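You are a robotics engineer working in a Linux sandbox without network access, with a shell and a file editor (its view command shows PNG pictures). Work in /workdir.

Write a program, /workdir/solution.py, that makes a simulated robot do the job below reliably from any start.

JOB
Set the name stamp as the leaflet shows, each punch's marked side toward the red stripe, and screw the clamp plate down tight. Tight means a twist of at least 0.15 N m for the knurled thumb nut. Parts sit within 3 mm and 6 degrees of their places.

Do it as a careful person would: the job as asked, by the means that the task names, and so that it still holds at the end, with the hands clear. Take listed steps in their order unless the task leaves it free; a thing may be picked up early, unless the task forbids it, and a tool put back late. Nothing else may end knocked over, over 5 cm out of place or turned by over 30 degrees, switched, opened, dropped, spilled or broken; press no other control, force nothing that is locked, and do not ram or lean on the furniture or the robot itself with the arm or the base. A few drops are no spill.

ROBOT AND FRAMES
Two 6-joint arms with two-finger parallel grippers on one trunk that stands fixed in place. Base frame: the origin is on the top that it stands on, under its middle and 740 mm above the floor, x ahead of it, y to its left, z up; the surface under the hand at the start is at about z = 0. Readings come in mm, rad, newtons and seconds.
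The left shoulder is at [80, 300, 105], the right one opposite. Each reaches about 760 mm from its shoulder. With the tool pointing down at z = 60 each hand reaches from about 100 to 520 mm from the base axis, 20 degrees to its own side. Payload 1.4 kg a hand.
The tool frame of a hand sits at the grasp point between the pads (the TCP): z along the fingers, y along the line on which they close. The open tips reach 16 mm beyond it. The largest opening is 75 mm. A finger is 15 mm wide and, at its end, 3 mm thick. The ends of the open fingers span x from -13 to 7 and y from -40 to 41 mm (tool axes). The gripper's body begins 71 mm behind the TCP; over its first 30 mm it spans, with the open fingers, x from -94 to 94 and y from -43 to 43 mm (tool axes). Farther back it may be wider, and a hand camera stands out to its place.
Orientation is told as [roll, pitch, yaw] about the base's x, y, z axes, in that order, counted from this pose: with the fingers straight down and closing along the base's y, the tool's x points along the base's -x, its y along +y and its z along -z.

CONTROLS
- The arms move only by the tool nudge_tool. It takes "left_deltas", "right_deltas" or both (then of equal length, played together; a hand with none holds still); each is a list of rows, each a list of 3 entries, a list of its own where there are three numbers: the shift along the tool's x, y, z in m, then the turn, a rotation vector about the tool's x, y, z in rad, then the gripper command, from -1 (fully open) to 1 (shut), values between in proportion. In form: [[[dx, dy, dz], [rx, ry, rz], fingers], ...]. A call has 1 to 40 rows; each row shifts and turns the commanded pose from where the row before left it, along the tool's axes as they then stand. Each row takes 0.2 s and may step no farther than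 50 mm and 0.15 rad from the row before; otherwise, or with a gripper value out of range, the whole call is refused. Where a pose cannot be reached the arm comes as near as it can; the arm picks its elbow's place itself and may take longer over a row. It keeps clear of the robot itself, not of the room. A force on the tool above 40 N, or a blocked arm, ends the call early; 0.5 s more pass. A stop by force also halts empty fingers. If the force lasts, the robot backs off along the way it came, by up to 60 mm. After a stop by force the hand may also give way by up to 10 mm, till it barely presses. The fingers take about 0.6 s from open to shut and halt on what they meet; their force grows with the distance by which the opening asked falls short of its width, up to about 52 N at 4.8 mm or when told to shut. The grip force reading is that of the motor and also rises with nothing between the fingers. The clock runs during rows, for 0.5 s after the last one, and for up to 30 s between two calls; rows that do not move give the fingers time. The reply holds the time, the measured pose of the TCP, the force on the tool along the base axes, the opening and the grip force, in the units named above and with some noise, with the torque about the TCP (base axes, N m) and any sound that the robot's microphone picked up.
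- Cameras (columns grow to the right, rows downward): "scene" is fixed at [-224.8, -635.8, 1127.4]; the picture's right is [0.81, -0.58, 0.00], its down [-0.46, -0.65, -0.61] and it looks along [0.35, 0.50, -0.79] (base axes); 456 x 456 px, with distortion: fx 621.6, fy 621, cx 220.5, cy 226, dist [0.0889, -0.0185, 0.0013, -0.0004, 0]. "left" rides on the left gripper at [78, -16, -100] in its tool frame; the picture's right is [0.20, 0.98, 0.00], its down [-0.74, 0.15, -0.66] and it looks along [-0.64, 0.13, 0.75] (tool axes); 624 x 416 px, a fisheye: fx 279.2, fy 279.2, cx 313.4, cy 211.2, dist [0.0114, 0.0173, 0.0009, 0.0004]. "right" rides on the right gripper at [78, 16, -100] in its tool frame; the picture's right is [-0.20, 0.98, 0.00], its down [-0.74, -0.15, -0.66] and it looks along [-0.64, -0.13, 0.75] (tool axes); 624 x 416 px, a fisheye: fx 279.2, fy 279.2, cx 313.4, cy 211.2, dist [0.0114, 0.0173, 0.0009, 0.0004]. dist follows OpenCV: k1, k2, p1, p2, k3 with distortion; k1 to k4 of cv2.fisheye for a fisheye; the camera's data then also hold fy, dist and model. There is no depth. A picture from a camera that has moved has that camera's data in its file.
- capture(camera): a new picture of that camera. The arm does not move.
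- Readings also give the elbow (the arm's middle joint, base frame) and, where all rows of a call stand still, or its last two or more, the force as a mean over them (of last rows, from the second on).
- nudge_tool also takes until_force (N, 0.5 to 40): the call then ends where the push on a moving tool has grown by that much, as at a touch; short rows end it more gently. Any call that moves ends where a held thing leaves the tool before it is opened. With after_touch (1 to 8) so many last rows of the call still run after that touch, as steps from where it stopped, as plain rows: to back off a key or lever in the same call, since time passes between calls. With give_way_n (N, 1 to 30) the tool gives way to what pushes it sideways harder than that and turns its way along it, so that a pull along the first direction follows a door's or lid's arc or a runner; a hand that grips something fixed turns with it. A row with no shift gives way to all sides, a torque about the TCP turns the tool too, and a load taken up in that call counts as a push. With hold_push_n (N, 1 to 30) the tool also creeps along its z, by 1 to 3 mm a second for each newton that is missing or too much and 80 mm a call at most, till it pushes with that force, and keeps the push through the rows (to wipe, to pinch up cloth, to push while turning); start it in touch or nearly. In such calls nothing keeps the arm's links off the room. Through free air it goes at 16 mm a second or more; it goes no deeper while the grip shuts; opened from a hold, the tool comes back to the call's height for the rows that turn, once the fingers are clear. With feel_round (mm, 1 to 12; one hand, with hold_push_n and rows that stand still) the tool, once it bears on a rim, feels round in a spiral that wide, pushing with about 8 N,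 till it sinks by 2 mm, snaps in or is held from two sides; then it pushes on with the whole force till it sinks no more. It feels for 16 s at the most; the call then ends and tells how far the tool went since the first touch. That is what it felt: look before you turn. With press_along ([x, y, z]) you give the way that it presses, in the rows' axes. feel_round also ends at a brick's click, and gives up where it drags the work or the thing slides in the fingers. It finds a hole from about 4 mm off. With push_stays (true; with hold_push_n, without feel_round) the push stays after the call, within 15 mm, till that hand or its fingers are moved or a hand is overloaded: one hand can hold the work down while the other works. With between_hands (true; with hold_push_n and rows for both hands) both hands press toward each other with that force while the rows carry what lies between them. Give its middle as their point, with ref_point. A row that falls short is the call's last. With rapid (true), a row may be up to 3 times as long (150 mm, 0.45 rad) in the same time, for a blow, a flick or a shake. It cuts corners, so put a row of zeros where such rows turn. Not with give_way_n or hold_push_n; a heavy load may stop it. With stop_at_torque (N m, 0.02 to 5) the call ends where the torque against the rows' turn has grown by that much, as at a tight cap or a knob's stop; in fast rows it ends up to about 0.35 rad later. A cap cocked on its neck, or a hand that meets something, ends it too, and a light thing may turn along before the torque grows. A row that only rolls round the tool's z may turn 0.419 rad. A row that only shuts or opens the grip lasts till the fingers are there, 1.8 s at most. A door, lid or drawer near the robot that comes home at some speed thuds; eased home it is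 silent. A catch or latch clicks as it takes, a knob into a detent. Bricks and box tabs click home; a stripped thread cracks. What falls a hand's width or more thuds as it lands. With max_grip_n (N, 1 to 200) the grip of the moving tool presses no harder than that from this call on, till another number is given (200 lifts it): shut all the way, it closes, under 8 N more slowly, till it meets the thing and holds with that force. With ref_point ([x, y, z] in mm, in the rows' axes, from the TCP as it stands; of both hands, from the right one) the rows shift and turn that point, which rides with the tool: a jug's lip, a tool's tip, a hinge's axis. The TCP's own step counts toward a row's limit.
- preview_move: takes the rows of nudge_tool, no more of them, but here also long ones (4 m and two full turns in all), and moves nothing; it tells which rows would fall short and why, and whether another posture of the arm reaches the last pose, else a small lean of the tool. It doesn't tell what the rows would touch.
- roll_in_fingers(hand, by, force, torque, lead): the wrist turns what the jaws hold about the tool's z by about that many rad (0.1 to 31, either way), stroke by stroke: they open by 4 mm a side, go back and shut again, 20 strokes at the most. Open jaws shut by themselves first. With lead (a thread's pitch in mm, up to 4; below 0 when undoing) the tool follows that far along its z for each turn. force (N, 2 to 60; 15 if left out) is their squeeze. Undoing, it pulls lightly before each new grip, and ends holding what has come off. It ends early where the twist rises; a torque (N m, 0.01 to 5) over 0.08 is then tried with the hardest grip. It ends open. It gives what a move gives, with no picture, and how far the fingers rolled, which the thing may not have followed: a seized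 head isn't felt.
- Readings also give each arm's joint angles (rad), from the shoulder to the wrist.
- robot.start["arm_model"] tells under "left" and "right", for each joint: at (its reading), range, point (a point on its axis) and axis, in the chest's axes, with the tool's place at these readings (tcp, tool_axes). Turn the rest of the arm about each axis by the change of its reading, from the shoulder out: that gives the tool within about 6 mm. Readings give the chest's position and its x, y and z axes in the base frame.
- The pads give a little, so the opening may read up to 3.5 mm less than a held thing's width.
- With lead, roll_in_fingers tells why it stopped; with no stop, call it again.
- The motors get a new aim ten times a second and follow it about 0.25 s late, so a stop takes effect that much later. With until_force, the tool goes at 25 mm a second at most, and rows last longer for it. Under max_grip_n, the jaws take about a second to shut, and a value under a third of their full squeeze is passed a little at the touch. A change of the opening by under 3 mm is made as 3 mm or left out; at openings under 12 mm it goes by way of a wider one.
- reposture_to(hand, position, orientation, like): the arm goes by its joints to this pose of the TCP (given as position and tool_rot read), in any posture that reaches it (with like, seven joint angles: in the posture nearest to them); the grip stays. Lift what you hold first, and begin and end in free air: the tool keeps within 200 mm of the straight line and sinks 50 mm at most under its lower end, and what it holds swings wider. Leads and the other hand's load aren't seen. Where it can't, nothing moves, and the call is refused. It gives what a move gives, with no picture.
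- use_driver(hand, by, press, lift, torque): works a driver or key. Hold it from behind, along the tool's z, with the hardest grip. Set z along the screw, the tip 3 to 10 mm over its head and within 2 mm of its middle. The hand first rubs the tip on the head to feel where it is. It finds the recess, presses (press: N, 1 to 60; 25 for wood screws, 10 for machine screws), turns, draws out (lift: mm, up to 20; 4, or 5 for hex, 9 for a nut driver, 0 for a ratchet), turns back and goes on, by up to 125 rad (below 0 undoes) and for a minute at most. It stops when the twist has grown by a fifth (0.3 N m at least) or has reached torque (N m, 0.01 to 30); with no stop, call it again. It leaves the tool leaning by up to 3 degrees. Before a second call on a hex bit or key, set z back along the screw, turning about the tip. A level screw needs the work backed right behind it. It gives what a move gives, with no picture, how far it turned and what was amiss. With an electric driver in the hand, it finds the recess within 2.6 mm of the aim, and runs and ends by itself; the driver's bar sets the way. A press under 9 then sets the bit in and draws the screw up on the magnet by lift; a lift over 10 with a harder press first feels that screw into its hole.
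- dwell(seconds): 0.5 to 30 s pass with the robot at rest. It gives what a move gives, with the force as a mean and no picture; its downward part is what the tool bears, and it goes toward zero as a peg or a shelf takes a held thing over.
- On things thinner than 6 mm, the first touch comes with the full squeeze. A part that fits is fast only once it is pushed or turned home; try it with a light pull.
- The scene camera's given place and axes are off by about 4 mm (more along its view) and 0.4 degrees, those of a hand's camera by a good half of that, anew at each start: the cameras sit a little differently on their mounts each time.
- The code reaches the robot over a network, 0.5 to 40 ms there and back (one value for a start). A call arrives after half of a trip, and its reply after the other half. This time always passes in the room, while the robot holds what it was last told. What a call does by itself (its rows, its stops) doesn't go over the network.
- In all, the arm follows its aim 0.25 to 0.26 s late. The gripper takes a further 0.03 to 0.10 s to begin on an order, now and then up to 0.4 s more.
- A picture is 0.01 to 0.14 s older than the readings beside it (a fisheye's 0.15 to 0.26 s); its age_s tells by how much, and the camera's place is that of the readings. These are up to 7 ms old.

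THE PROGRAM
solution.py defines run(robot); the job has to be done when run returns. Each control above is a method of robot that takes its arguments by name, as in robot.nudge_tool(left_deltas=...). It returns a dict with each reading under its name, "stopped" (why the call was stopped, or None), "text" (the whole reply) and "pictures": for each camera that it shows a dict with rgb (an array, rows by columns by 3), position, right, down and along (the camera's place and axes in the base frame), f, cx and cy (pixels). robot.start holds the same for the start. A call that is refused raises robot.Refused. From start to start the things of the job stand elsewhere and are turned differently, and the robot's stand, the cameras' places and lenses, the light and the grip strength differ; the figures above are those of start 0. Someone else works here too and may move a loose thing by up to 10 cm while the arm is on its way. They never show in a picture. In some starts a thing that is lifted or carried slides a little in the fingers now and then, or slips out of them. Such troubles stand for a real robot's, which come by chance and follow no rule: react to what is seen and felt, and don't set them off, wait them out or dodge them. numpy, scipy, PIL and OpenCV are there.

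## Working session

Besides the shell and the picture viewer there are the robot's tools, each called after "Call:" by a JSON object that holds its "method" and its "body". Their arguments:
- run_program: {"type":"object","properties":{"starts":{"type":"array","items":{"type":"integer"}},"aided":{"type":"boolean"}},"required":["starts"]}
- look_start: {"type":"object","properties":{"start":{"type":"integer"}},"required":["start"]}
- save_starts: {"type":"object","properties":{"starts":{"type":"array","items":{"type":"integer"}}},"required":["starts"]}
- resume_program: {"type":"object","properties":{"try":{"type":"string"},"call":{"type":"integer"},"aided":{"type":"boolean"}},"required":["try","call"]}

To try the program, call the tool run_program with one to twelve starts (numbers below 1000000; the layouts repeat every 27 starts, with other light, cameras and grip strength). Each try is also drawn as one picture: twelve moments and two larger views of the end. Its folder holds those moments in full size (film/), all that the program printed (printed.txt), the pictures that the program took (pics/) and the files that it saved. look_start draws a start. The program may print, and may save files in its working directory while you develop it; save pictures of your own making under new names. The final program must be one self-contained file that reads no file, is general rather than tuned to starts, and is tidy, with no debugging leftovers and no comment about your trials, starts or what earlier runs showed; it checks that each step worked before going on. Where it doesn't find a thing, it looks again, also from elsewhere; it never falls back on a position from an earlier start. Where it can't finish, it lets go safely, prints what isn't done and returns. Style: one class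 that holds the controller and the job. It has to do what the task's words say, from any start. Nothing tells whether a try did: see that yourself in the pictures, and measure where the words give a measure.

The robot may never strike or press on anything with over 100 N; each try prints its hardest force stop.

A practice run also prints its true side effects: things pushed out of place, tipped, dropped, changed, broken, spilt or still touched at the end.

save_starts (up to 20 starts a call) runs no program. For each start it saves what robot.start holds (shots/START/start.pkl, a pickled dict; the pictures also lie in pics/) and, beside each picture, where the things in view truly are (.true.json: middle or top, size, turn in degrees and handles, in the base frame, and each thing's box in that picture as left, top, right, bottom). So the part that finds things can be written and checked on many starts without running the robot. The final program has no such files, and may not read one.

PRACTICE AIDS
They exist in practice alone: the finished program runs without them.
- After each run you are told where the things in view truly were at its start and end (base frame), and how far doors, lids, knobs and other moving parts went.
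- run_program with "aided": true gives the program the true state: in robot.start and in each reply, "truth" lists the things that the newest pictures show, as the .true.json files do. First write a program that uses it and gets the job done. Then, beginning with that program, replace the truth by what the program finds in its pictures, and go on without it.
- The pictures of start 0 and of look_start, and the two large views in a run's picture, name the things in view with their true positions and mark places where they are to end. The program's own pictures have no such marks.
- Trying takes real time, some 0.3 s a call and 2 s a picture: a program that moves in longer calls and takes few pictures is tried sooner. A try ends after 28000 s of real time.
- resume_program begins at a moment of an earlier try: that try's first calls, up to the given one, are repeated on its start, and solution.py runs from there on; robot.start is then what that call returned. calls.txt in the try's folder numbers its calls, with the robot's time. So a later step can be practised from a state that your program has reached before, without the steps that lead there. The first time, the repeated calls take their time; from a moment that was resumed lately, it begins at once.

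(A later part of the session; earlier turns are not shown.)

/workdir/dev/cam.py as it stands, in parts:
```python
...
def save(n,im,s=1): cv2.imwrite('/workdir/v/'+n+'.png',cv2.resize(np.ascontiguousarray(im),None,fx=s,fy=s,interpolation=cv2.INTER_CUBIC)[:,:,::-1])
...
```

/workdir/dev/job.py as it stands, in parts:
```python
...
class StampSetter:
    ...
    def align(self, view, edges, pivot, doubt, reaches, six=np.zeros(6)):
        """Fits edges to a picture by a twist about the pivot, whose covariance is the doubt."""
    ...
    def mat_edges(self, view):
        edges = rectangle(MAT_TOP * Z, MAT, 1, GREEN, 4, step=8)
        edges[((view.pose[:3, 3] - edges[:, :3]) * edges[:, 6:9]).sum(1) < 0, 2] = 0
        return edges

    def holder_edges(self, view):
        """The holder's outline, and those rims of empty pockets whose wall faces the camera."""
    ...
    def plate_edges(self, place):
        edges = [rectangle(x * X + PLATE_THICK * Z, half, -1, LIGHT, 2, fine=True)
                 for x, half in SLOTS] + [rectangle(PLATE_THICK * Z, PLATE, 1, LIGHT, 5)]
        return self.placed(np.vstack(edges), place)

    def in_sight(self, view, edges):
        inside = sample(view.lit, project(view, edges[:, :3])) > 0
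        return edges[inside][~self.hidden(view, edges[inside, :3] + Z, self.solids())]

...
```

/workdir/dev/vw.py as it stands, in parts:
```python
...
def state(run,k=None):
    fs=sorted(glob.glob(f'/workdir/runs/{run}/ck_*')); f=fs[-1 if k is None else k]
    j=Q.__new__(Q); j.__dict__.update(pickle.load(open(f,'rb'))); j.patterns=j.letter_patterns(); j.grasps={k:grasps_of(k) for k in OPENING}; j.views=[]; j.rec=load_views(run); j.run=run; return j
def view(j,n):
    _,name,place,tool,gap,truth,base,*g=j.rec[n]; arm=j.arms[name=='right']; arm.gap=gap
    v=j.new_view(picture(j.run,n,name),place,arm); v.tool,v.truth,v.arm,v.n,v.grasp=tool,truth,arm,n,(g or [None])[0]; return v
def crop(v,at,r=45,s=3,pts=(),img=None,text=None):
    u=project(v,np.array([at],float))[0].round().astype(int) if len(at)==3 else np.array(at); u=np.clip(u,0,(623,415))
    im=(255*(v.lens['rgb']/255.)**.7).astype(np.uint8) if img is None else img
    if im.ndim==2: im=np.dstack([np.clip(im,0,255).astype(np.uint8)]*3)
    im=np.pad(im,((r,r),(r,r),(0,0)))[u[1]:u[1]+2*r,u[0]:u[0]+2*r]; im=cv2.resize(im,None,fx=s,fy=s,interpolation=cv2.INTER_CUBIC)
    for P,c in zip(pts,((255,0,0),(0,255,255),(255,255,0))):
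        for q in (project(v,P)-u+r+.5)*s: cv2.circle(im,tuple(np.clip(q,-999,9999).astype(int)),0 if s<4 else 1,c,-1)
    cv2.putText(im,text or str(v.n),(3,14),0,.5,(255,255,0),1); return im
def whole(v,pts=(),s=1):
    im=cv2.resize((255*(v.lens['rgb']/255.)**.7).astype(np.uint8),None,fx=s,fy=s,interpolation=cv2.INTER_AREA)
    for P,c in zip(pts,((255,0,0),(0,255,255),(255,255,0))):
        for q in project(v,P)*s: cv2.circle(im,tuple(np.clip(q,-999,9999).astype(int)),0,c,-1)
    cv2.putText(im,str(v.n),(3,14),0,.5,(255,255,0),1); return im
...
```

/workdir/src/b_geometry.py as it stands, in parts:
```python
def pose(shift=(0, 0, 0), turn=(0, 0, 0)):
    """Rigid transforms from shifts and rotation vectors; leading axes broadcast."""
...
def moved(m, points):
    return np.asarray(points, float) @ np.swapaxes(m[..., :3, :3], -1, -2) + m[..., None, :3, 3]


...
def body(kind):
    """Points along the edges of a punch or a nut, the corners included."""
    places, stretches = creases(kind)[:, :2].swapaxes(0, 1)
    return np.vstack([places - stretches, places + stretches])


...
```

Call:
{"method": "run_program", "body": {"starts": [27,28,32,34,39,43,48,50], "aided": true}}

```text
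start 27: the program ran to its end; ended at 1975 s after 1041 calls; force stops 1, the hardest at 40 N; side effects: none; picture: runs/025_start27/film.png
truly, at the start (base frame, mm): letter punch middle [223.0, -336.0, 25.0], turned -54.0 degrees; letter punch middle [398.0, 201.0, 25.0], turned -53.0 degrees; letter punch middle [160.0, 103.0, 16.0], turned -21.0 degrees; letter punch middle [318.0, 99.0, 25.0], turned 90.0 degrees; letter punch middle [342.0, 156.0, 25.0], turned 174.0 degrees; letter punch middle [493.0, -276.0, 25.0], turned 100.0 degrees; letter punch middle [437.0, 258.0, 25.0], turned -17.0 degrees; letter punch middle [444.0, 96.0, 25.0], turned 41.0 degrees; letter punch middle [236.0, 225.0, 25.0], turned 177.0 degrees; letter punch middle [477.0, -12.0, 25.0], turned -133.0 degrees; letter punch middle [165.0, -53.0, 16.0], turned -60.0 degrees; letter punch middle [442.0, 15.0, 25.0], turned -61.0 degrees; clamp plate middle [260.0, 0.0, 22.0], turned -90.0 degrees; knurled thumb nut middle [488.0, 32.0, 14.0], turned 168.0 degrees; knurled thumb nut middle [467.0, -143.0, 14.0], turned 55.0 degrees; spare punch middle [326.0, -276.0, 25.0], turned -85.0 degrees
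truly, at the end (base frame, mm): letter punch middle [390.0, -66.0, 31.0], turned -90.0 degrees; letter punch middle [390.0, -47.0, 31.0], turned -90.0 degrees; letter punch middle [390.0, -28.0, 31.0], turned -90.0 degrees; letter punch middle [360.0, -19.0, 31.0], turned -91.0 degrees; letter punch middle [360.0, 0.0, 31.0], turned -90.0 degrees; letter punch middle [360.0, 39.0, 31.0], turned -90.0 degrees; letter punch middle [390.0, 48.0, 31.0], turned -90.0 degrees; letter punch middle [389.0, 67.0, 31.0], turned -90.0 degrees; letter punch middle [360.0, -38.0, 31.0], turned -90.0 degrees; letter punch middle [390.0, -9.0, 31.0], turned -90.0 degrees; letter punch middle [390.0, 10.0, 31.0], turned -90.0 degrees; letter punch middle [390.0, 29.0, 31.0], turned -90.0 degrees; letter punch middle [360.0, 19.0, 31.0], turned -90.0 degrees; clamp plate middle [375.0, 0.0, 30.0], turned -90.0 degrees; knurled thumb nut middle [375.0, 112.0, 38.0], turned 112.0 degrees; knurled thumb nut middle [375.0, -112.0, 38.0], turned -72.0 degrees
Trouble with punch 5 of line 1: the punch does not go into its pocket.
Trouble with punch 5 of line 1: stopped in row 7 (right hand): the held thing left the tool; the commanded pose is now the measured one.
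Trouble with punch 3 of line 2: stopped in row 7 (right hand): the held thing left the tool; the commanded pose is now the measured one.
Trouble with the left nut: the nut is no longer where it was seen.

start 28: the program ran to its end; ended at 2199 s after 999 calls; force stops 0; side effects: none; picture: runs/025_start28/film.png
truly, at the start (base frame, mm): letter punch middle [184.0, -231.0, 25.0], turned 152.0 degrees; letter punch middle [267.0, 23.0, 25.0], turned -75.0 degrees; letter punch middle [118.0, 195.0, 16.0], turned -99.0 degrees; letter punch middle [390.0, 223.0, 25.0], turned -118.0 degrees; letter punch middle [158.0, 16.0, 25.0], turned -155.0 degrees; letter punch middle [266.0, 123.0, 25.0], turned -116.0 degrees; letter punch middle [347.0, -215.0, 25.0], turned 158.0 degrees; letter punch middle [340.0, 395.0, 25.0], turned 104.0 degrees; letter punch middle [389.0, -51.0, 25.0], turned -162.0 degrees; letter punch middle [240.0, 458.0, 25.0], turned 69.0 degrees; letter punch middle [397.0, 115.0, 25.0], turned -47.0 degrees; letter punch middle [179.0, -79.0, 25.0], turned -161.0 degrees; letter punch middle [398.0, -110.0, 25.0], turned 76.0 degrees; clamp plate middle [210.0, 100.0, 22.0], turned -90.0 degrees; knurled thumb nut middle [428.0, 273.0, 14.0], turned 11.0 degrees; knurled thumb nut middle [403.0, 63.0, 14.0], turned -179.0 degrees
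truly, at the end (base frame, mm): letter punch middle [339.0, 34.0, 31.0], turned -90.0 degrees; letter punch middle [339.0, 53.0, 31.0], turned -90.0 degrees; letter punch middle [339.0, 72.0, 31.0], turned -90.0 degrees; letter punch middle [309.0, 81.0, 31.0], turned -90.0 degrees; letter punch middle [309.0, 100.0, 31.0], turned -90.0 degrees; letter punch middle [310.0, 119.0, 31.0], turned -90.0 degrees; letter punch middle [339.0, 148.0, 31.0], turned -89.0 degrees; letter punch middle [339.0, 167.0, 31.0], turned -90.0 degrees; letter punch middle [309.0, 63.0, 31.0], turned -90.0 degrees; letter punch middle [339.0, 91.0, 31.0], turned -90.0 degrees; letter punch middle [340.0, 110.0, 31.0], turned -89.0 degrees; letter punch middle [340.0, 129.0, 31.0], turned -90.0 degrees; letter punch middle [309.0, 138.0, 31.0], turned -90.0 degrees; clamp plate middle [324.0, 101.0, 30.0], turned -90.0 degrees; knurled thumb nut middle [324.0, -12.0, 38.0], turned -143.0 degrees; knurled thumb nut middle [325.0, 212.0, 38.0], turned -151.0 degrees
Trouble with the left nut: the nut is no longer where it was seen.
Trouble with the left nut: the nut does not catch the thread, and is to be turned over.
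Trouble with the left nut: the nut does not catch the thread, and is to be turned over.
Trouble with the right nut: the nut does not catch the thread, and is to be turned over.

start 32: the program ran to its end; ended at 1683 s after 842 calls; force stops 0; side effects: none; picture: runs/025_start32/film.png
truly, at the start (base frame, mm): letter punch middle [273.0, -303.0, 25.0], turned 136.0 degrees; letter punch middle [497.0, 277.0, 25.0], turned -146.0 degrees; letter punch middle [188.0, 40.0, 25.0], turned 15.0 degrees; letter punch middle [432.0, 57.0, 25.0], turned -131.0 degrees; letter punch middle [194.0, -96.0, 25.0], turned 67.0 degrees; letter punch middle [470.0, 42.0, 25.0], turned -44.0 degrees; letter punch middle [419.0, -206.0, 25.0], turned -115.0 degrees; letter punch middle [373.0, 334.0, 25.0], turned 35.0 degrees; letter punch middle [504.0, -157.0, 25.0], turned -28.0 degrees; letter punch middle [237.0, 359.0, 25.0], turned -112.0 degrees; letter punch middle [400.0, 250.0, 25.0], turned -129.0 degrees; letter punch middle [255.0, -179.0, 25.0], turned -39.0 degrees; letter punch middle [478.0, -83.0, 25.0], turned -27.0 degrees; clamp plate middle [260.0, 50.0, 22.0], turned -90.0 degrees; knurled thumb nut middle [479.0, 87.0, 14.0], turned -168.0 degrees; knurled thumb nut middle [465.0, -39.0, 14.0], turned -2.0 degrees
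truly, at the end (base frame, mm): letter punch middle [390.0, -16.0, 31.0], turned -90.0 degrees; letter punch middle [390.0, 3.0, 31.0], turned -90.0 degrees; letter punch middle [390.0, 22.0, 31.0], turned -89.0 degrees; letter punch middle [390.0, 41.0, 31.0], turned -90.0 degrees; letter punch middle [360.0, 50.0, 31.0], turned -90.0 degrees; letter punch middle [390.0, 79.0, 31.0], turned -90.0 degrees; letter punch middle [390.0, 97.0, 31.0], turned -90.0 degrees; letter punch middle [390.0, 60.0, 31.0], turned -90.0 degrees; letter punch middle [360.0, 12.0, 31.0], turned -90.0 degrees; letter punch middle [360.0, 31.0, 31.0], turned -91.0 degrees; letter punch middle [391.0, 117.0, 31.0], turned -90.0 degrees; letter punch middle [360.0, 69.0, 31.0], turned -90.0 degrees; letter punch middle [360.0, 88.0, 31.0], turned -90.0 degrees; clamp plate middle [375.0, 51.0, 30.0], turned -90.0 degrees; knurled thumb nut middle [375.0, -62.0, 38.0], turned 75.0 degrees; knurled thumb nut middle [375.0, 162.0, 38.0], turned -125.0 degrees
Trouble with the left nut: the nut was missed by the fingers.
Trouble with the right nut: the nut does not catch the thread, and is to be turned over.

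start 34: the program ran to its end; ended at 1700 s after 821 calls; force stops 0; side effects: none; picture: runs/025_start34/film.png
truly, at the start (base frame, mm): letter punch middle [149.0, -125.0, 25.0], turned 90.0 degrees; letter punch middle [398.0, 219.0, 25.0], turned -132.0 degrees; letter punch middle [196.0, 186.0, 25.0], turned -180.0 degrees; letter punch middle [449.0, 121.0, 25.0], turned -110.0 degrees; letter punch middle [121.0, 113.0, 16.0], turned -53.0 degrees; letter punch middle [353.0, 226.0, 25.0], turned -74.0 degrees; letter punch middle [358.0, -328.0, 25.0], turned 24.0 degrees; letter punch middle [351.0, 292.0, 25.0], turned 74.0 degrees; letter punch middle [357.0, -204.0, 25.0], turned 112.0 degrees; letter punch middle [155.0, 169.0, 25.0], turned 48.0 degrees; letter punch middle [355.0, 160.0, 25.0], turned 8.0 degrees; letter punch middle [181.0, -225.0, 25.0], turned 106.0 degrees; letter punch middle [435.0, -230.0, 25.0], turned -56.0 degrees; clamp plate middle [210.0, 0.0, 22.0], turned -90.0 degrees; knurled thumb nut middle [403.0, 123.0, 14.0], turned -81.0 degrees; knurled thumb nut middle [389.0, -126.0, 14.0], turned 56.0 degrees
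truly, at the end (base frame, mm): letter punch middle [339.0, -66.0, 31.0], turned -90.0 degrees; letter punch middle [339.0, -47.0, 31.0], turned -90.0 degrees; letter punch middle [340.0, -28.0, 31.0], turned -90.0 degrees; letter punch middle [340.0, -9.0, 31.0], turned -90.0 degrees; letter punch middle [340.0, 10.0, 31.0], turned -90.0 degrees; letter punch middle [340.0, 29.0, 31.0], turned -90.0 degrees; letter punch middle [340.0, 48.0, 31.0], turned -90.0 degrees; letter punch middle [340.0, 67.0, 31.0], turned -90.0 degrees; letter punch middle [309.0, -38.0, 31.0], turned -90.0 degrees; letter punch middle [310.0, -19.0, 31.0], turned -90.0 degrees; letter punch middle [310.0, 0.0, 31.0], turned -90.0 degrees; letter punch middle [310.0, 39.0, 31.0], turned -90.0 degrees; letter punch middle [310.0, 20.0, 31.0], turned -91.0 degrees; clamp plate middle [325.0, 1.0, 30.0], turned -90.0 degrees; knurled thumb nut middle [325.0, 112.0, 38.0], turned -47.0 degrees; knurled thumb nut middle [324.0, -112.0, 38.0], turned -62.0 degrees
Trouble with the left nut: the nut does not catch the thread, and is to be turned over.
Trouble with the left nut: the nut is no longer where it was seen.

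start 39: the program ran to its end; ended at 1948 s after 932 calls; force stops 0; side effects: none; picture: runs/025_start39/film.png
truly, at the start (base frame, mm): letter punch middle [143.0, -161.0, 25.0], turned -23.0 degrees; letter punch middle [261.0, 16.0, 25.0], turned -29.0 degrees; letter punch middle [115.0, 24.0, 16.0], turned -31.0 degrees; letter punch middle [390.0, 270.0, 25.0], turned 34.0 degrees; letter punch middle [152.0, -198.0, 25.0], turned -75.0 degrees; letter punch middle [385.0, -5.0, 25.0], turned 28.0 degrees; letter punch middle [350.0, -292.0, 25.0], turned 14.0 degrees; letter punch middle [443.0, 285.0, 25.0], turned 137.0 degrees; letter punch middle [314.0, -164.0, 25.0], turned 7.0 degrees; letter punch middle [149.0, 92.0, 25.0], turned -126.0 degrees; letter punch middle [435.0, 158.0, 25.0], turned 90.0 degrees; letter punch middle [232.0, -285.0, 25.0], turned 32.0 degrees; letter punch middle [398.0, 70.0, 25.0], turned -30.0 degrees; clamp plate middle [210.0, 50.0, 22.0], turned -90.0 degrees; knurled thumb nut middle [402.0, 219.0, 14.0], turned -79.0 degrees; knurled thumb nut middle [426.0, -23.0, 14.0], turned 173.0 degrees
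truly, at the end (base frame, mm): letter punch middle [340.0, -16.0, 31.0], turned -90.0 degrees; letter punch middle [340.0, 3.0, 31.0], turned -90.0 degrees; letter punch middle [340.0, 21.0, 31.0], turned -90.0 degrees; letter punch middle [310.0, 31.0, 31.0], turned -90.0 degrees; letter punch middle [310.0, 50.0, 31.0], turned -90.0 degrees; letter punch middle [310.0, 69.0, 31.0], turned -91.0 degrees; letter punch middle [340.0, 98.0, 31.0], turned -90.0 degrees; letter punch middle [340.0, 117.0, 31.0], turned -90.0 degrees; letter punch middle [310.0, 12.0, 31.0], turned -90.0 degrees; letter punch middle [340.0, 41.0, 31.0], turned -89.0 degrees; letter punch middle [340.0, 60.0, 31.0], turned -90.0 degrees; letter punch middle [310.0, 88.0, 31.0], turned -89.0 degrees; letter punch middle [340.0, 79.0, 31.0], turned -90.0 degrees; clamp plate middle [324.0, 51.0, 30.0], turned -90.0 degrees; knurled thumb nut middle [325.0, 162.0, 38.0], turned 93.0 degrees; knurled thumb nut middle [325.0, -62.0, 38.0], turned -22.0 degrees
Trouble with the left nut: the nut does not catch the thread, and is to be turned over.
Trouble with the right nut: the nut does not catch the thread, and is to be turned over.

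start 43: the program ran to its end; ended at 1636 s after 823 calls; force stops 0; side effects: none; picture: runs/025_start43/film.png
truly, at the start (base frame, mm): letter punch middle [233.0, -216.0, 25.0], turned -122.0 degrees; letter punch middle [315.0, 195.0, 25.0], turned -152.0 degrees; letter punch middle [170.0, 299.0, 16.0], turned 118.0 degrees; letter punch middle [460.0, 190.0, 25.0], turned 32.0 degrees; letter punch middle [173.0, 99.0, 16.0], turned -89.0 degrees; letter punch middle [464.0, 86.0, 25.0], turned -1.0 degrees; letter punch middle [467.0, -282.0, 25.0], turned 167.0 degrees; letter punch middle [378.0, 293.0, 25.0], turned 145.0 degrees; letter punch middle [449.0, -32.0, 25.0], turned -14.0 degrees; letter punch middle [211.0, 337.0, 25.0], turned 96.0 degrees; letter punch middle [466.0, 121.0, 25.0], turned 114.0 degrees; letter punch middle [167.0, 61.0, 16.0], turned -4.0 degrees; letter punch middle [498.0, 20.0, 25.0], turned 71.0 degrees; clamp plate middle [260.0, 50.0, 22.0], turned -90.0 degrees; knurled thumb nut middle [421.0, 239.0, 14.0], turned 7.0 degrees; knurled thumb nut middle [489.0, -150.0, 14.0], turned -3.0 degrees
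truly, at the end (base frame, mm): letter punch middle [390.0, -16.0, 31.0], turned -90.0 degrees; letter punch middle [390.0, 3.0, 31.0], turned -90.0 degrees; letter punch middle [390.0, 22.0, 31.0], turned -90.0 degrees; letter punch middle [390.0, 41.0, 31.0], turned -90.0 degrees; letter punch middle [390.0, 60.0, 31.0], turned -91.0 degrees; letter punch middle [390.0, 79.0, 31.0], turned -90.0 degrees; letter punch middle [390.0, 98.0, 31.0], turned -89.0 degrees; letter punch middle [390.0, 117.0, 31.0], turned -90.0 degrees; letter punch middle [360.0, 12.0, 31.0], turned -90.0 degrees; letter punch middle [360.0, 31.0, 31.0], turned -90.0 degrees; letter punch middle [360.0, 50.0, 31.0], turned -90.0 degrees; letter punch middle [360.0, 69.0, 31.0], turned -90.0 degrees; letter punch middle [360.0, 88.0, 31.0], turned -90.0 degrees; clamp plate middle [375.0, 50.0, 30.0], turned -90.0 degrees; knurled thumb nut middle [375.0, 162.0, 38.0], turned 162.0 degrees; knurled thumb nut middle [375.0, -62.0, 38.0], turned -113.0 degrees
Trouble with the left nut: the nut does not catch the thread, and is to be turned over.
Trouble with the left nut: the nut is no longer where it was seen.

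start 48: the program ran to its end; ended at 636 s after 361 calls; force stops 0; side effects: none; picture: runs/025_start48/film.png
truly, at the start (base frame, mm): letter punch middle [233.0, -359.0, 25.0], turned -111.0 degrees; letter punch middle [491.0, 9.0, 25.0], turned -67.0 degrees; letter punch middle [220.0, 296.0, 25.0], turned -122.0 degrees; letter punch middle [407.0, 108.0, 25.0], turned -68.0 degrees; letter punch middle [207.0, -13.0, 25.0], turned 88.0 degrees; letter punch middle [462.0, 54.0, 25.0], turned 178.0 degrees; letter punch middle [439.0, -338.0, 25.0], turned 162.0 degrees; letter punch middle [419.0, 249.0, 25.0], turned -87.0 degrees; letter punch middle [312.0, -172.0, 25.0], turned 112.0 degrees; letter punch middle [270.0, 315.0, 25.0], turned -70.0 degrees; letter punch middle [504.0, 85.0, 25.0], turned -52.0 degrees; letter punch middle [204.0, -261.0, 25.0], turned -34.0 degrees; letter punch middle [440.0, -124.0, 25.0], turned -23.0 degrees; clamp plate middle [260.0, -50.0, 22.0], turned -90.0 degrees; knurled thumb nut middle [467.0, -52.0, 14.0], turned -76.0 degrees; knurled thumb nut middle [476.0, -207.0, 14.0], turned -160.0 degrees
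truly, at the end (base frame, mm): letter punch middle [390.0, -116.0, 31.0], turned -89.0 degrees; letter punch middle [390.0, -98.0, 31.0], turned -90.0 degrees; letter punch middle [390.0, -78.0, 31.0], turned -91.0 degrees; letter punch middle [390.0, -60.0, 31.0], turned -90.0 degrees; letter punch middle [207.0, -13.0, 25.0], turned 88.0 degrees; letter punch middle [390.0, -22.0, 31.0], turned -90.0 degrees; letter punch middle [390.0, -2.0, 31.0], turned -90.0 degrees; letter punch middle [390.0, 17.0, 31.0], turned -90.0 degrees; letter punch middle [360.0, -88.0, 31.0], turned -91.0 degrees; letter punch middle [270.0, 315.0, 25.0], turned -70.0 degrees; letter punch middle [390.0, -41.0, 31.0], turned -90.0 degrees; letter punch middle [204.0, -261.0, 25.0], turned -34.0 degrees; letter punch middle [440.0, -124.0, 25.0], turned -23.0 degrees; clamp plate middle [260.0, -50.0, 22.0], turned -90.0 degrees; knurled thumb nut middle [467.0, -52.0, 14.0], turned -76.0 degrees; knurled thumb nut middle [476.0, -207.0, 14.0], turned -160.0 degrees
Trouble with punch 2 of line 2: the punch is no longer where it was seen.
Trouble with punch 2 of line 2: the punch is no longer where it was seen.
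Trouble with punch 2 of line 2: the punch is no longer where it was seen.
Trouble with punch 2 of line 2: the punch is no longer where it was seen.
Trouble with punch 2 of line 2: the punch is no longer where it was seen.
Trouble with punch 2 of line 2: the punch is no longer where it was seen.
Trouble with punch 2 of line 2: the punch is no longer where it was seen.
Trouble with punch 2 of line 2: the punch is no longer where it was seen.
Not done: punch 2 of line 2, punch 3 of line 2, punch 4 of line 2, punch 5 of line 2, the clamp plate, the left nut, the right nut.

start 50: the program ran to its end; ended at 2134 s after 973 calls; force stops 0; side effects: none; picture: runs/025_start50/film.png
truly, at the start (base frame, mm): letter punch middle [365.0, 162.0, 25.0], turned -126.0 degrees; letter punch middle [162.0, -51.0, 16.0], turned -67.0 degrees; letter punch middle [501.0, 39.0, 25.0], turned -59.0 degrees; letter punch middle [205.0, -373.0, 25.0], turned 57.0 degrees; letter punch middle [438.0, -98.0, 25.0], turned -3.0 degrees; letter punch middle [436.0, -308.0, 25.0], turned 47.0 degrees; letter punch middle [408.0, 204.0, 25.0], turned -127.0 degrees; letter punch middle [502.0, -278.0, 25.0], turned 38.0 degrees; letter punch middle [264.0, 262.0, 25.0], turned 87.0 degrees; letter punch middle [314.0, -37.0, 25.0], turned 74.0 degrees; letter punch middle [285.0, -358.0, 25.0], turned -40.0 degrees; letter punch middle [427.0, -183.0, 25.0], turned 179.0 degrees; clamp plate middle [260.0, -50.0, 22.0], turned -90.0 degrees; knurled thumb nut middle [466.0, 178.0, 14.0], turned 41.0 degrees; knurled thumb nut middle [477.0, -160.0, 14.0], turned -153.0 degrees; spare punch middle [326.0, -278.0, 25.0], turned -93.0 degrees
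truly, at the end (base frame, mm): letter punch middle [390.0, -116.0, 31.0], turned -90.0 degrees; letter punch middle [390.0, -97.0, 31.0], turned -90.0 degrees; letter punch middle [390.0, -78.0, 31.0], turned -90.0 degrees; letter punch middle [390.0, -59.0, 31.0], turned -90.0 degrees; letter punch middle [390.0, -40.0, 31.0], turned -90.0 degrees; letter punch middle [361.0, -12.0, 31.0], turned -90.0 degrees; letter punch middle [390.0, -2.0, 31.0], turned -90.0 degrees; letter punch middle [391.0, 17.0, 31.0], turned -91.0 degrees; letter punch middle [360.0, -87.0, 31.0], turned -90.0 degrees; letter punch middle [360.0, -69.0, 31.0], turned -90.0 degrees; letter punch middle [360.0, -49.0, 31.0], turned -90.0 degrees; letter punch middle [361.0, -31.0, 31.0], turned -91.0 degrees; letter punch middle [390.0, -21.0, 31.0], turned -90.0 degrees; clamp plate middle [376.0, -50.0, 30.0], turned -90.0 degrees; knurled thumb nut middle [375.0, -162.0, 38.0], turned 45.0 degrees; knurled thumb nut middle [376.0, 62.0, 38.0], turned -77.0 degrees
Trouble with the left nut: the nut does not catch the thread, and is to be turned over.
Trouble with the left nut: the nut does not catch the thread, and is to be turned over.
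```

```bash
cd /workdir && grep -n -A45 "== punch 2 of line 2" runs/025_start48/log.txt | cut -c1-260 | head -60; grep -n "things" runs/025_start48/log.txt | head -3 | cut -c1-300
```

```text
134:292 521 == punch 2 of line 2 real 472 cpu 37 MB 339
135-292 521   plan R [-75. 365.] 8.8 direct left 25.0 1.5
136-296 530    measure punch R [ 1.65  1.58  0.    0.    0.   26.99] 0.17
137-296 530 TROUBLE punch 2 of line 2 the punch is no longer where it was seen
138:296 530 == punch 2 of line 2 real 478 cpu 38 MB 339
139-302 542 strays punch []
140-302 542 strays nut []
141-302 542 things K(-19,-276) L(-19,-228) S(-141,-211) E(-19,-180) A(-138,37) S(95,-74) nut(122,-2) nut(131,-157) R(-75,365)
142-302 542   plan R [-75. 365.] 8.9 direct left 25.0 1.5
143-305 545    measure punch R [ 1.6  -1.65  0.    0.    0.   10.76] 0.12
144-305 545 TROUBLE punch 2 of line 2 the punch is no longer where it was seen
145:305 545 == punch 2 of line 2 real 490 cpu 40 MB 339
146-311 556 strays punch []
147-311 556 strays nut []
148-311 556 things K(-19,-276) L(-19,-228) S(-141,-211) E(-19,-180) A(-138,37) S(95,-74) nut(122,-2) nut(131,-157) R(-75,365)
149-311 556   plan R [-75. 365.] 11.3 direct left 25.0 0.0
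150-314 560    measure punch R [-2.31  7.1   0.    0.    0.   37.76] 0.15
151-314 560 TROUBLE punch 2 of line 2 the punch is no longer where it was seen
152:314 560 == punch 2 of line 2 real 502 cpu 42 MB 339
153-320 571 strays punch []
154-320 571 strays nut []
155-320 571 things K(-19,-276) L(-19,-228) S(-141,-211) E(-19,-180) A(-138,37) S(95,-74) nut(122,-2) nut(131,-157) R(-75,365)
156-320 571   plan R [-75. 365.] 9.7 direct left 30.0 1.5
157-323 575    measure punch R [-1.38  0.83  0.    0.    0.   28.12] 0.2
158-323 575 TROUBLE punch 2 of line 2 the punch is no longer where it was seen
159:323 575 == punch 2 of line 2 real 514 cpu 44 MB 339
160-329 584 strays punch []
161-329 584 strays nut []
162-329 584 things K(-19,-276) L(-19,-228) S(-141,-211) E(-19,-180) A(-138,37) S(95,-74) nut(122,-2) nut(131,-157) R(-75,365)
163-329 584   plan R [-75. 365.] 13.0 direct left 0
164-332 588    measure punch R [ 1.46  0.91  0.    0.    0.   19.37] 0.15
165-332 588 TROUBLE punch 2 of line 2 the punch is no longer where it was seen
166:332 588 == punch 2 of line 2 real 526 cpu 46 MB 339
167-338 599 strays punch []
168-338 599 strays nut []
169-338 599 things K(-19,-276) L(-19,-228) S(-141,-211) E(-19,-180) A(-138,37) S(95,-74) nut(122,-2) nut(131,-157) R(-75,365)
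170-338 599   plan R [-75. 365.] 15.0 direct left 0
171-341 603    measure punch R [-2.74  7.28  0.    0.    0.   40.02] 0.19
172-341 603 TROUBLE punch 2 of line 2 the punch is no longer where it was seen
173:341 603 == punch 2 of line 2 real 540 cpu 48 MB 339
174-347 612 strays punch []
175-347 612 strays nut []
176-347 612 things K(-19,-276) L(-19,-228) S(-141,-211) E(-19,-180) A(-138,37) S(95,-74) nut(122,-2) nut(131,-157) R(-75,365)
177-347 612   plan R [-75. 365.] 11.9 direct left 30.0 1.5
178-350 615    measure punch R [-1.43  0.52  0.    0.    0.   23.62] 0.21
179-350 615 TROUBLE punch 2 of line 2 the punch is no longer where it was seen
180:350 615 == punch 2 of line 2 real 551 cpu 49 MB 339
181-356 626 strays punch []
182-356 626 strays nut []
183-356 626 things K(-19,-276) L(-19,-228) S(-141,-211) E(-19,-180) A(-138,37) S(95,-74) nut(122,-2) nut(131,-157) R(-75,365)
184-356 626   plan R [-75. 365.] 13.5 direct left 0
185-359 630    measure punch R [ 1.21  1.16  0.    0.    0.   20.87] 0.15
186-359 630 TROUBLE punch 2 of line 2 the punch is no longer where it was seen
187-359 630 == clearing the hands real 564 cpu 52 MB 339
188-361 636 END real 567 cpu 52
14:52 105 things V(-125,346) R(-75,365) R(62,158) A(159,135) I(146,59) S(117,104) K(-19,-276) L(-19,-228) S(-141,-211) D(-112,-309) B(-33,-122) E(-19,-180) A(-138,37) S(95,-74) H(94,-288) A(74,299) nut(122,-2) nut(131,-157)
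141:302 542 things K(-19,-276) L(-19,-228) S(-141,-211) E(-19,-180) A(-138,37) S(95,-74) nut(122,-2) nut(131,-157) R(-75,365)
148:311 556 things K(-19,-276) L(-19,-228) S(-141,-211) E(-19,-180) A(-138,37) S(95,-74) nut(122,-2) nut(131,-157) R(-75,365)
```

```bash
cd /workdir && grep -n -A400 "== the left nut" runs/025_start27/log.txt | cut -c1-200 | grep -v "regrip\|stroke\|twist\|things\|strays\|down \|at grasp" | head -90
```

```text
304:644 1114 == the left nut real 942 cpu 77 MB 389
305-644 1114   plan nut [ 122. -143.] inf direct left 382
306-644 1114   plan nut [143.  32.] inf direct left 418
307-644 1114   rescue nut [ 122.15 -142.93   14.55] 4.4 right 20.001473227855016 10.0 6.0 0.4523639734905181
308-648 1153    measure nut None [-0.04 -0.12  0.   -0.   -0.   -0.  ] 0.81
311-653 1160    holds 24.7 [-1.14  0.12  0.38 -0.12 -0.24  0.08]
312-658 1169    put [-0.23 -1.18 -0.53]
315-664 1178   examine nut [ 102.99 -153.81   19.9 ] 2 match 0.78 rival 0.00 free 0.80 [ 105.15 -153.45    9.2 ] [0. 0. 1.] [ 105.   -153.45    9.87] [-0.05  0.    1.  ]
317-664 1178   plan nut [143.  32.] inf direct left 407
318-664 1178   plan nut [ 105. -153.] inf direct left 376
319-664 1178   rescue nut [142.9   31.9   14.55] 5.6 left 330.0243082596077 20.0 9.0 3.0814836650001585
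320-668 1211    measure nut None [0.27 0.18 0.   0.   0.   0.  ] 0.82
323-681 1227    holds 23.9 [-1.51 -1.45 -1.27  0.38 -0.31 -0.25]
324-686 1236    put [ 0.43 -0.14  0.31]
327-694 1247   examine nut [111.37   2.18  19.9 ] 2 match 0.77 rival 0.00 free 0.82 [112.97  -0.5    9.2 ] [0. 0. 1.] [113.47  -1.1    8.78] [-0.05  0.05  1.  ]
329-694 1247   plan nut [ 105. -153.] inf direct left 397
330-694 1247   plan nut [113.  -0.] inf direct left 391
331-694 1247   rescue nut [ 105.15 -153.45   14.55] 4.6 right 330.0243082596077 5.0 6.0 2.1121601826940526
332-698 1283    measure nut None [ 0.31 -0.48 -0.   -0.    0.   -0.  ] 0.8
335-701 1288    holds 24.7 [-0.19 -0.15  0.28 -0.03  0.03  0.11]
336-706 1298    put [-0.52  0.26  1.22]
339-712 1306   examine nut [  71.76 -171.82   19.9 ] 2 match 0.81 rival 0.00 free 0.82 [  74.75 -172.35    9.2 ] [0. 0. 1.] [  74.9  -172.61    9.88] [-0.06  0.04  1.  ]
341-712 1306   plan nut [113.  -0.] inf direct left 372
342-712 1306   plan nut [  75. -172.] inf direct left 386
343-712 1306   rescue nut [112.97  -0.5   14.55] 5.8 right 40.00294645571003 20.0 9.0 4.288442532666168
344-715 1329    measure nut None [-0.29  0.07  0.    0.    0.   -0.  ] 0.8
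347-718 1335    holds 24.7 [ 1.02  0.9   1.3  -0.09 -0.04 -0.01]
348-723 1344    put [-1.51 -1.57 -0.21]
351-729 1352   examine nut [104.35  -6.74  19.9 ] 2 match 0.79 rival 0.00 free 0.80 [106.6   -6.06   9.2 ] [0. 0. 1.] [106.74  -6.26   9.51] [-0.04  0.02  1.  ]
353-729 1352   plan nut [  75. -172.] inf direct left 390
354-729 1352   plan nut [107.  -6.] 46.3 left -130.0 4.5 -> [-50. 149.] [-0.34 -0.94  0.  ] 2 97
355-734 1376    measure nut None [-0.27 -1.88  0.   -0.    0.   -0.  ] 0.32
356-734 1376 TROUBLE the left nut the nut is no longer where it was seen
357:734 1376 == the left nut real 1277 cpu 204 MB 389
360-744 1397   examine nut [106.07  -5.93  19.9 ] 2 match 0.79 rival 0.00 free 0.83 [106.35  -5.92   9.2 ] [0. 0. 1.] [106.19  -6.42  10.28] [-0.02  0.07  1.  ]
362-744 1397   plan nut [  75. -172.] inf direct left 482
363-744 1397   plan nut [106.  -6.] 10.1 direct left 0.0 0.0
364-747 1420    measure nut None [ 0.79 -0.09  0.    0.    0.    0.  ] 0.8
367-755 1432    holds 24.7 [ 1.01 -2.62 -0.1   0.3   0.19  0.21]
368-764 1442    over stud [-1.53 -1.77 43.27]
369-765 1444    on stud [-1.42 -1.06 40.99]
370-766 1451    turned [-1.03 -0.16 40.34]
371-767 1452    pulled [-1.78 -0.37 40.98] 24.7
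391-832 1570   !! stopped in row 12 (left hand): the torque grew by the amount asked; the commanded pose is now the measured one
392-832 1570     stopped in row 12 (left hand): the torque grew by the amount asked; the commanded pose is now the measured one
397-843 1582 == the right nut real 1552 cpu 223 MB 389
398-843 1582   plan nut [  75. -172.] inf direct left 379
399-843 1582   rescue nut [  74.75 -172.35   14.55] 3.9 right 280.0206251899702 0.0 6.0 3.043299402810147
400-848 1609    measure nut None [ 0.36 -0.24  0.    0.   -0.    0.  ] 0.81
403-853 1617    holds 24.7 [-0.16 -0.24  0.77  0.08  0.18 -0.23]
404-858 1625    put [ 0.07 -1.32  0.11]
407-864 1633   examine nut [  40.84 -176.8    19.9 ] 2 match 0.73 rival 0.00 free 0.84 [  40.48 -177.59    9.2 ] [0. 0. 1.] [  39.5  -179.9     9.17] [0.1  0.23 0.97]
409-864 1633   plan nut [  40. -178.] inf direct left 400
410-864 1633   rescue nut [  40.48 -177.59   14.55] 3.6 right 330.0243082596077 0.0 6.0 1.3192209739928409
411-867 1653    measure nut None [-0.17  0.01  0.    0.    0.   -0.  ] 0.81
414-872 1661    holds 24.7 [-0.52  0.69 -1.51  0.02 -0.3   0.07]
415-877 1671    put [-1.21 -0.13 -0.95]
418-883 1679   examine nut [  66.01 -175.01   19.9 ] 2 match 0.75 rival 0.00 free 0.83 [  66.1  -175.98    9.2 ] [0. 0. 1.] [  65.5  -178.14    9.57] [0.04 0.21 0.98]
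420-883 1679   plan nut [  66. -176.] 46.5 left -130.0 4.5 -> [-78. 149.] [-0.34 -0.94  0.  ] 2 127
421-888 1699    measure nut None [ 0.2  -0.74  0.   -0.    0.   -0.  ] 0.65
424-895 1709    holds 24.3 [ 0.29  0.06 -0.44  0.43 -0.9   0.01]
425-901 1726    put [-7.43  0.4  -0.83]
428-908 1735   examine nut [-93.77 145.47  19.9 ] 2 match 0.62 rival 0.00 free 0.64 [-95.31 140.81  21.66] [0.32 0.95 0.  ] [-91.6  151.15  19.66] [-0.32 -0.95 -0.01]
430-908 1735   plan nut [-95. 141.] 17.2 left 70.0 0.0 -> [-112.    4.] [ 0.   -0.71  0.71] 1 59
431-912 1746    measure nut None [ 0.6  0.  -0.4  0.  -0.  -0. ] 0.47
434-917 1755    holds 24.3 [ 0.14 -0.33 -0.11 -0.09  0.1   0.11]
435-922 1768    put [-3.51  3.69 -0.58]
438-928 1776    view left sure 0.97 203 [ 4.19 -0.3   4.97 -0.38 -0.09  0.08]
439-928 1776   examine nut [-116.23   12.85   19.9 ] 2 match 0.50 rival 0.00 free 0.50 [-115.21    9.84    9.2 ] [0. 0. 1.] [-114.94    9.04    8.85] [-0.02  0.05  1.  ]
440-930 1779    view left sure 0.97 280 [-5.49 -0.32 -3.99  0.18 -0.26 -0.32]
441-930 1779   examine nut [-116.23   12.85   19.9 ] 3 match 0.61 rival 0.00 free 0.61 [-115.2     9.86    9.2 ] [0. 0. 1.] [-115.47    9.58    9.03] [0.03 0.03 1.  ]
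443-930 1779   plan nut [-115.   10.] 4.6 direct right 0.0 0.0
444-934 1790    measure nut None [ 0.01  0.35  0.    0.    0.   -0.  ] 0.77
447-947 1805    holds 24.3 [ 0.06  0.39 -1.86 -0.05 -0.03 -0.18]
448-956 1820    over stud [-2.48  1.51 47.1 ]
449-957 1822    on stud [-2.18  2.02 42.61]
450-958 1830    turned [-0.25 -0.19 39.75]
451-959 1832    pulled [ 1.33 -0.71 39.83] 24.3
471-1026 1954   !! stopped in row 7 (right hand): the torque grew by the amount asked; the commanded pose is now the measured one
472-1026 1954     stopped in row 7 (right hand): the torque grew by the amount asked; the commanded pose is now the measured one
478-1038 1967 == clearing the hands real 1974 cpu 287 MB 389
479-1041 1975 END real 1979 cpu 288
```

```bash
cd /workdir && cat dev/vw.py; ls runs/025_start48/pics | sed -n '1,400p' | tail -30; sed -n 292,297p runs/025_start48/calls.txt | cut -c1-200
```

```text
import sys,pickle,glob,json,time; sys.path[:0]=['/workdir/dev','/workdir']
from job import *
import cam
from PIL import Image
np.set_printoptions(precision=2,suppress=True,linewidth=220)
class Q(StampSetter):
    def say(s,*a): print(*a)
def load_views(run):
    out={}; f=open(f'/workdir/runs/{run}/views.pkl','rb')
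    while True:
        try: r=pickle.load(f); out[r[0]]=r
        except EOFError: return out
def picture(run,n,name):
    caps=[int(l.split()[0]) for l in open(f'/workdir/runs/{run}/calls.txt') if 'capture' in l]
    fs=sorted((f for f in glob.glob(f'/workdir/runs/{run}/pics/*.png') if not f.split('/')[-1].startswith('000')),key=lambda f:int(f.split('/')[-1].split('_')[0]))
    f=fs[caps.index(n)-len(caps)][:-4]; assert f.endswith(name),(f,len(fs),len(caps)); p=json.load(open(f+'.json')); p['rgb']=np.array(Image.open(f+'.png').convert('RGB')); return p
def state(run,k=None):
    fs=sorted(glob.glob(f'/workdir/runs/{run}/ck_*')); f=fs[-1 if k is None else k]
    j=Q.__new__(Q); j.__dict__.update(pickle.load(open(f,'rb'))); j.patterns=j.letter_patterns(); j.grasps={k:grasps_of(k) for k in OPENING}; j.views=[]; j.rec=load_views(run); j.run=run; return j
def view(j,n):
    _,name,place,tool,gap,truth,base,*g=j.rec[n]; arm=j.arms[name=='right']; arm.gap=gap
    v=j.new_view(picture(j.run,n,name),place,arm); v.tool,v.truth,v.arm,v.n,v.grasp=tool,truth,arm,n,(g or [None])[0]; return v
def crop(v,at,r=45,s=3,pts=(),img=None,text=None):
    u=project(v,np.array([at],float))[0].round().astype(int) if len(at)==3 else np.array(at); u=np.clip(u,0,(623,415))
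    im=(255*(v.lens['rgb']/255.)**.7).astype(np.uint8) if img is None else img
    if im.ndim==2: im=np.dstack([np.clip(im,0,255).astype(np.uint8)]*3)
    im=np.pad(im,((r,r),(r,r),(0,0)))[u[1]:u[1]+2*r,u[0]:u[0]+2*r]; im=cv2.resize(im,None,fx=s,fy=s,interpolation=cv2.INTER_CUBIC)
    for P,c in zip(pts,((255,0,0),(0,255,255),(255,255,0))):
        for q in (project(v,P)-u+r+.5)*s: cv2.circle(im,tuple(np.clip(q,-999,9999).astype(int)),0 if s<4 else 1,c,-1)
    cv2.putText(im,text or str(v.n),(3,14),0,.5,(255,255,0),1); return im
def whole(v,pts=(),s=1):
    im=cv2.resize((255*(v.lens['rgb']/255.)**.7).astype(np.uint8),None,fx=s,fy=s,interpolation=cv2.INTER_AREA)
    for P,c in zip(pts,((255,0,0),(0,255,255),(255,255,0))):
        for q in project(v,P)*s: cv2.circle(im,tuple(np.clip(q,-999,9999).astype(int)),0,c,-1)
    cv2.putText(im,str(v.n),(3,14),0,.5,(255,255,0),1); return im
if __name__=='__main__':
    j=state(sys.argv[1]); ns=[n for n in j.rec if any((int(a.split('-')[0])<=n<=int(a.split('-')[-1])) for a in sys.argv[4:])]
    if sys.argv[2]=='tip': cam.save('a',cam.grid([crop(v,moved(v.tool,[10*Z])[0],70,2) for v in (view(j,n) for n in ns)],int(sys.argv[3])))
    else: cam.save('a',cam.grid([whole(view(j,n),s=float(sys.argv[2])) for n in ns],int(sys.argv[3])))
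372_left.json
372_left.png
374_left.json
374_left.png
377_left.json
377_left.png
379_left.json
379_left.png
381_left.json
381_left.png
383_left.json
383_left.png
386_left.json
386_left.png
389_left.json
389_left.png
391_left.json
391_left.png
393_left.json
393_left.png
396_left.json
396_left.png
398_left.json
398_left.png
400_left.json
400_left.png
402_left.json
402_left.png
405_left.json
405_left.png
292 520.8 s nudge_tool
293 526.1 s nudge_tool
294 526.1 s preview_move
295 530.3 s nudge_tool
296 530.3 s capture
297 534.1 s nudge_tool
```

```bash
cd /workdir && cat > dev/t43.py <<'E'
import sys; sys.path[:0]=['/workdir/dev']
from vw import *
j=state('025_start48',10)
R=[t for t in j.things if t.letter=='R' and not t.seat][0]; print(R.pose, R.match)
ims=[]
for n in (296,305,314):
    v=view(j,n); ims.append(whole(v,[moved(R.pose,body('punch'))],s=.7))
cr=[crop(view(j,n),R.pose[:3,3]+25*Z,73,3,[moved(R.pose,body('punch'))]) for n in (296,305,314)]
cam.save('a',np.vstack([np.hstack([cv2.resize(i,(438,292)) for i in ims]),np.hstack(cr)]))
E
python3 dev/t43.py
```

```text
[[  0.35   0.94   0.   -74.86]
 [ -0.94   0.35   0.   364.89]
 [  0.     0.     1.     9.2 ]
 [  0.     0.     0.     1.  ]] 0.9831597697454948
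```

View /workdir/v/a.png

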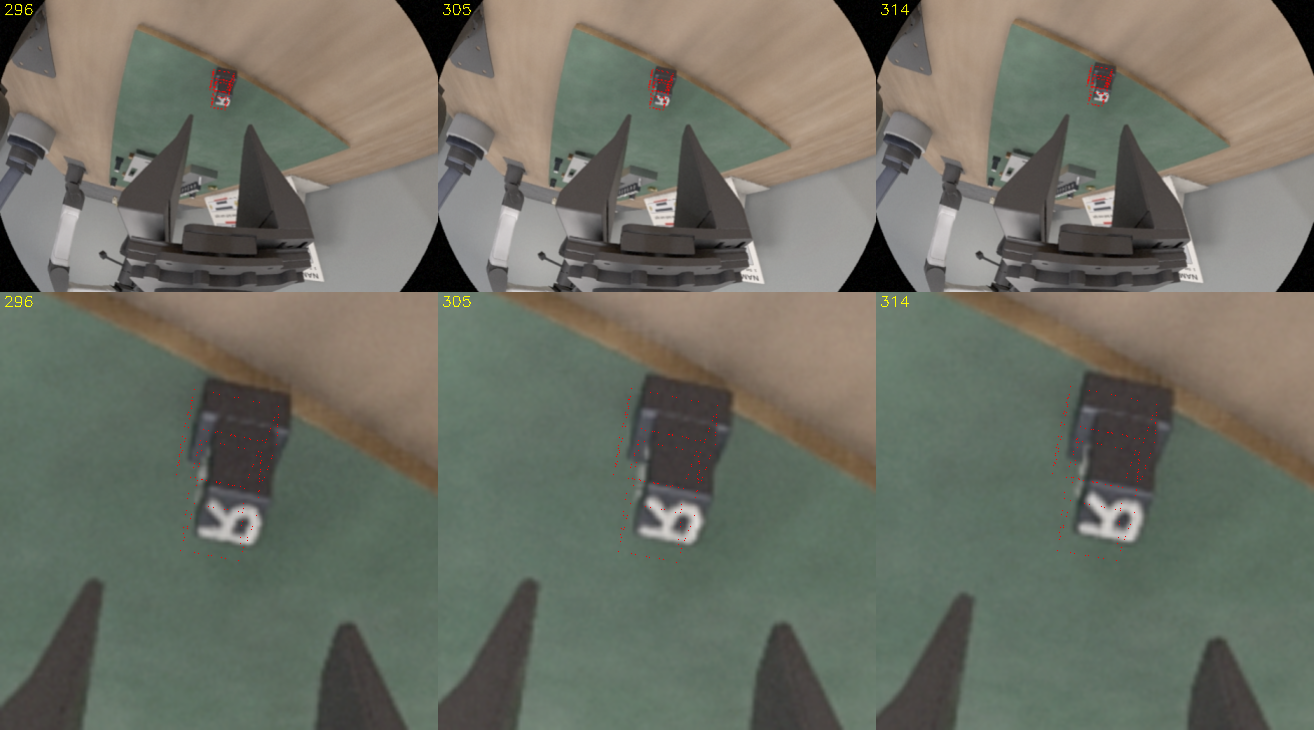

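```bash
cd /workdir && cat > dev/t43.py <<'E'
import sys; sys.path[:0]=['/workdir/dev']
from vw import *
j=state('025_start48',10)
R=[t for t in j.things if t.letter=='R' and not t.seat][0]
v=view(j,296); print(v.pose[:3,3], v.pose[:3,2])
E=j.in_sight(v,np.vstack([j.mat_edges(v),j.holder_edges(v)])); P=j.in_sight(v,j.plate_edges(j.plate.pose))
for name,e in (('fixed',E),('plate',P)):
    f=j.align(v,e,v.pose,np.eye(6)*1e-9,(2,)); print(name,len(e),f.seen.sum(),f.good.sum())
e=np.vstack([E,P])
f=j.align(v,e,v.pose,np.eye(6)*1e-9,(2,))
cam.save('a',whole(v,[e[f.seen&~f.good,:3],e[f.good,:3],moved(R.pose,body('punch'))],s=2))
arm=j.arms[0]; print(arm.model); print(np.sqrt(np.diag(arm.doubt)))
for n in sorted(j.rec):
    if j.rec[n][1]=='left' and n>250 and n<320: print(n, j.rec[n][2][:3,3], j.rec[n][2][:3,2])
E
python3 dev/t43.py; grep -n "view" runs/025_start48/log.txt | head -20; grep -n "measure" runs/025_start48/log.txt | head -12
```

```text
[-134.55  476.82  135.78] [ 0.45 -0.79 -0.41]
fixed 360 227 179
plate 272 116 116
[-3.01  7.45 -1.31 -0.   -0.02  0.01 -0.01  0.02  0.01 -0.02  0.01 -0.04  0.   -0.01  0.02 -0.03 -0.04  0.   -0.   -0.   -0.   -0.   -0.   -0.01 -0.11 -0.19 -2.74 -0.01 -0.01 -0.    0.02 -0.34  0.43  0.   -0.   -0.  ]
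[0.46 0.47 1.28 0.   0.   0.02 0.02 0.   0.01 0.   0.   0.01 0.   0.   0.01 0.01 0.01 0.   0.   0.   0.   0.   0.   0.   0.24 0.47 0.58 0.   0.   0.01 0.3  0.29 0.28 0.   0.   0.  ]
253 [ 52.3  414.3  144.74] [ 0.18 -0.85 -0.49]
263 [ 13.12 196.21 122.19] [ 0.19 -0.94 -0.27]
296 [-134.55  476.82  135.78] [ 0.45 -0.79 -0.41]
298 [-119.08  343.69  210.35] [ 0.01 -0.3  -0.95]
300 [-55.25 221.61 210.08] [-0.13 -0.26 -0.96]
302 [-59.16 395.27 191.66] [ 0.65 -0.2  -0.74]
305 [-132.28  475.39  135.08] [ 0.44 -0.8  -0.42]
307 [-118.77  341.89  209.84] [ 0.01 -0.3  -0.95]
309 [-54.43 218.03 212.35] [-0.14 -0.26 -0.96]
311 [-59.68 395.31 189.94] [ 0.65 -0.2  -0.73]
314 [-131.6   472.74  136.62] [ 0.44 -0.8  -0.41]
316 [-120.24  342.56  208.64] [ 0.   -0.3  -0.95]
318 [-55.08 219.52 212.62] [-0.14 -0.26 -0.96]
2:7 10    view left sure 0.89 598 [-6.37 -1.53 11.12  1.55 -2.69  1.65]
3:9 12    view left sure 0.90 437 [ 5.68  1.54 -4.45 -0.04  0.72 -0.71]
4:14 27    view right sure 0.96 433 [-4.19 -1.48 -2.66  0.92  1.36  3.  ]
5:16 30    view right sure 0.95 592 [ 4.77  4.09  0.08 -0.58 -0.44 -0.36]
6:39 78    view left sure 1.00 62 [-2.33 -4.81  0.02  0.25 -0.19 -0.6 ]
17:55 112    measure punch D [0.56 0.38 0.   0.   0.   0.27] 0.99
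28:77 153    measure punch I [-0.72  0.37  0.    0.    0.   -0.97] 0.93
39:103 192    measure punch V [-0.31  0.2   0.    0.    0.    0.56] 0.98
45:118 221    measure punch V [ 2.35 -0.67  0.    0.    0.   -0.61] 0.99
57:143 263    measure punch R [-0.39 -0.05  0.    0.    0.    0.31] 0.94
70:163 294    measure punch A [-0.05  0.08  0.    0.    0.    1.45] 0.94
90:205 367    measure punch S [-0.1  -0.27  0.    0.    0.   -1.18] 0.91
102:235 413    measure punch H [-0.15  0.75  0.    0.    0.   -0.95] 0.96
114:253 452    measure punch A [-1.78 -0.23  0.    0.    0.   -1.6 ] 0.97
125:276 491    measure punch B [-0.06  0.07  0.    0.    0.    0.19] 0.97
136:296 530    measure punch R [ 1.65  1.58  0.    0.    0.   26.99] 0.17
143:305 545    measure punch R [ 1.6  -1.65  0.    0.    0.   10.76] 0.12
```

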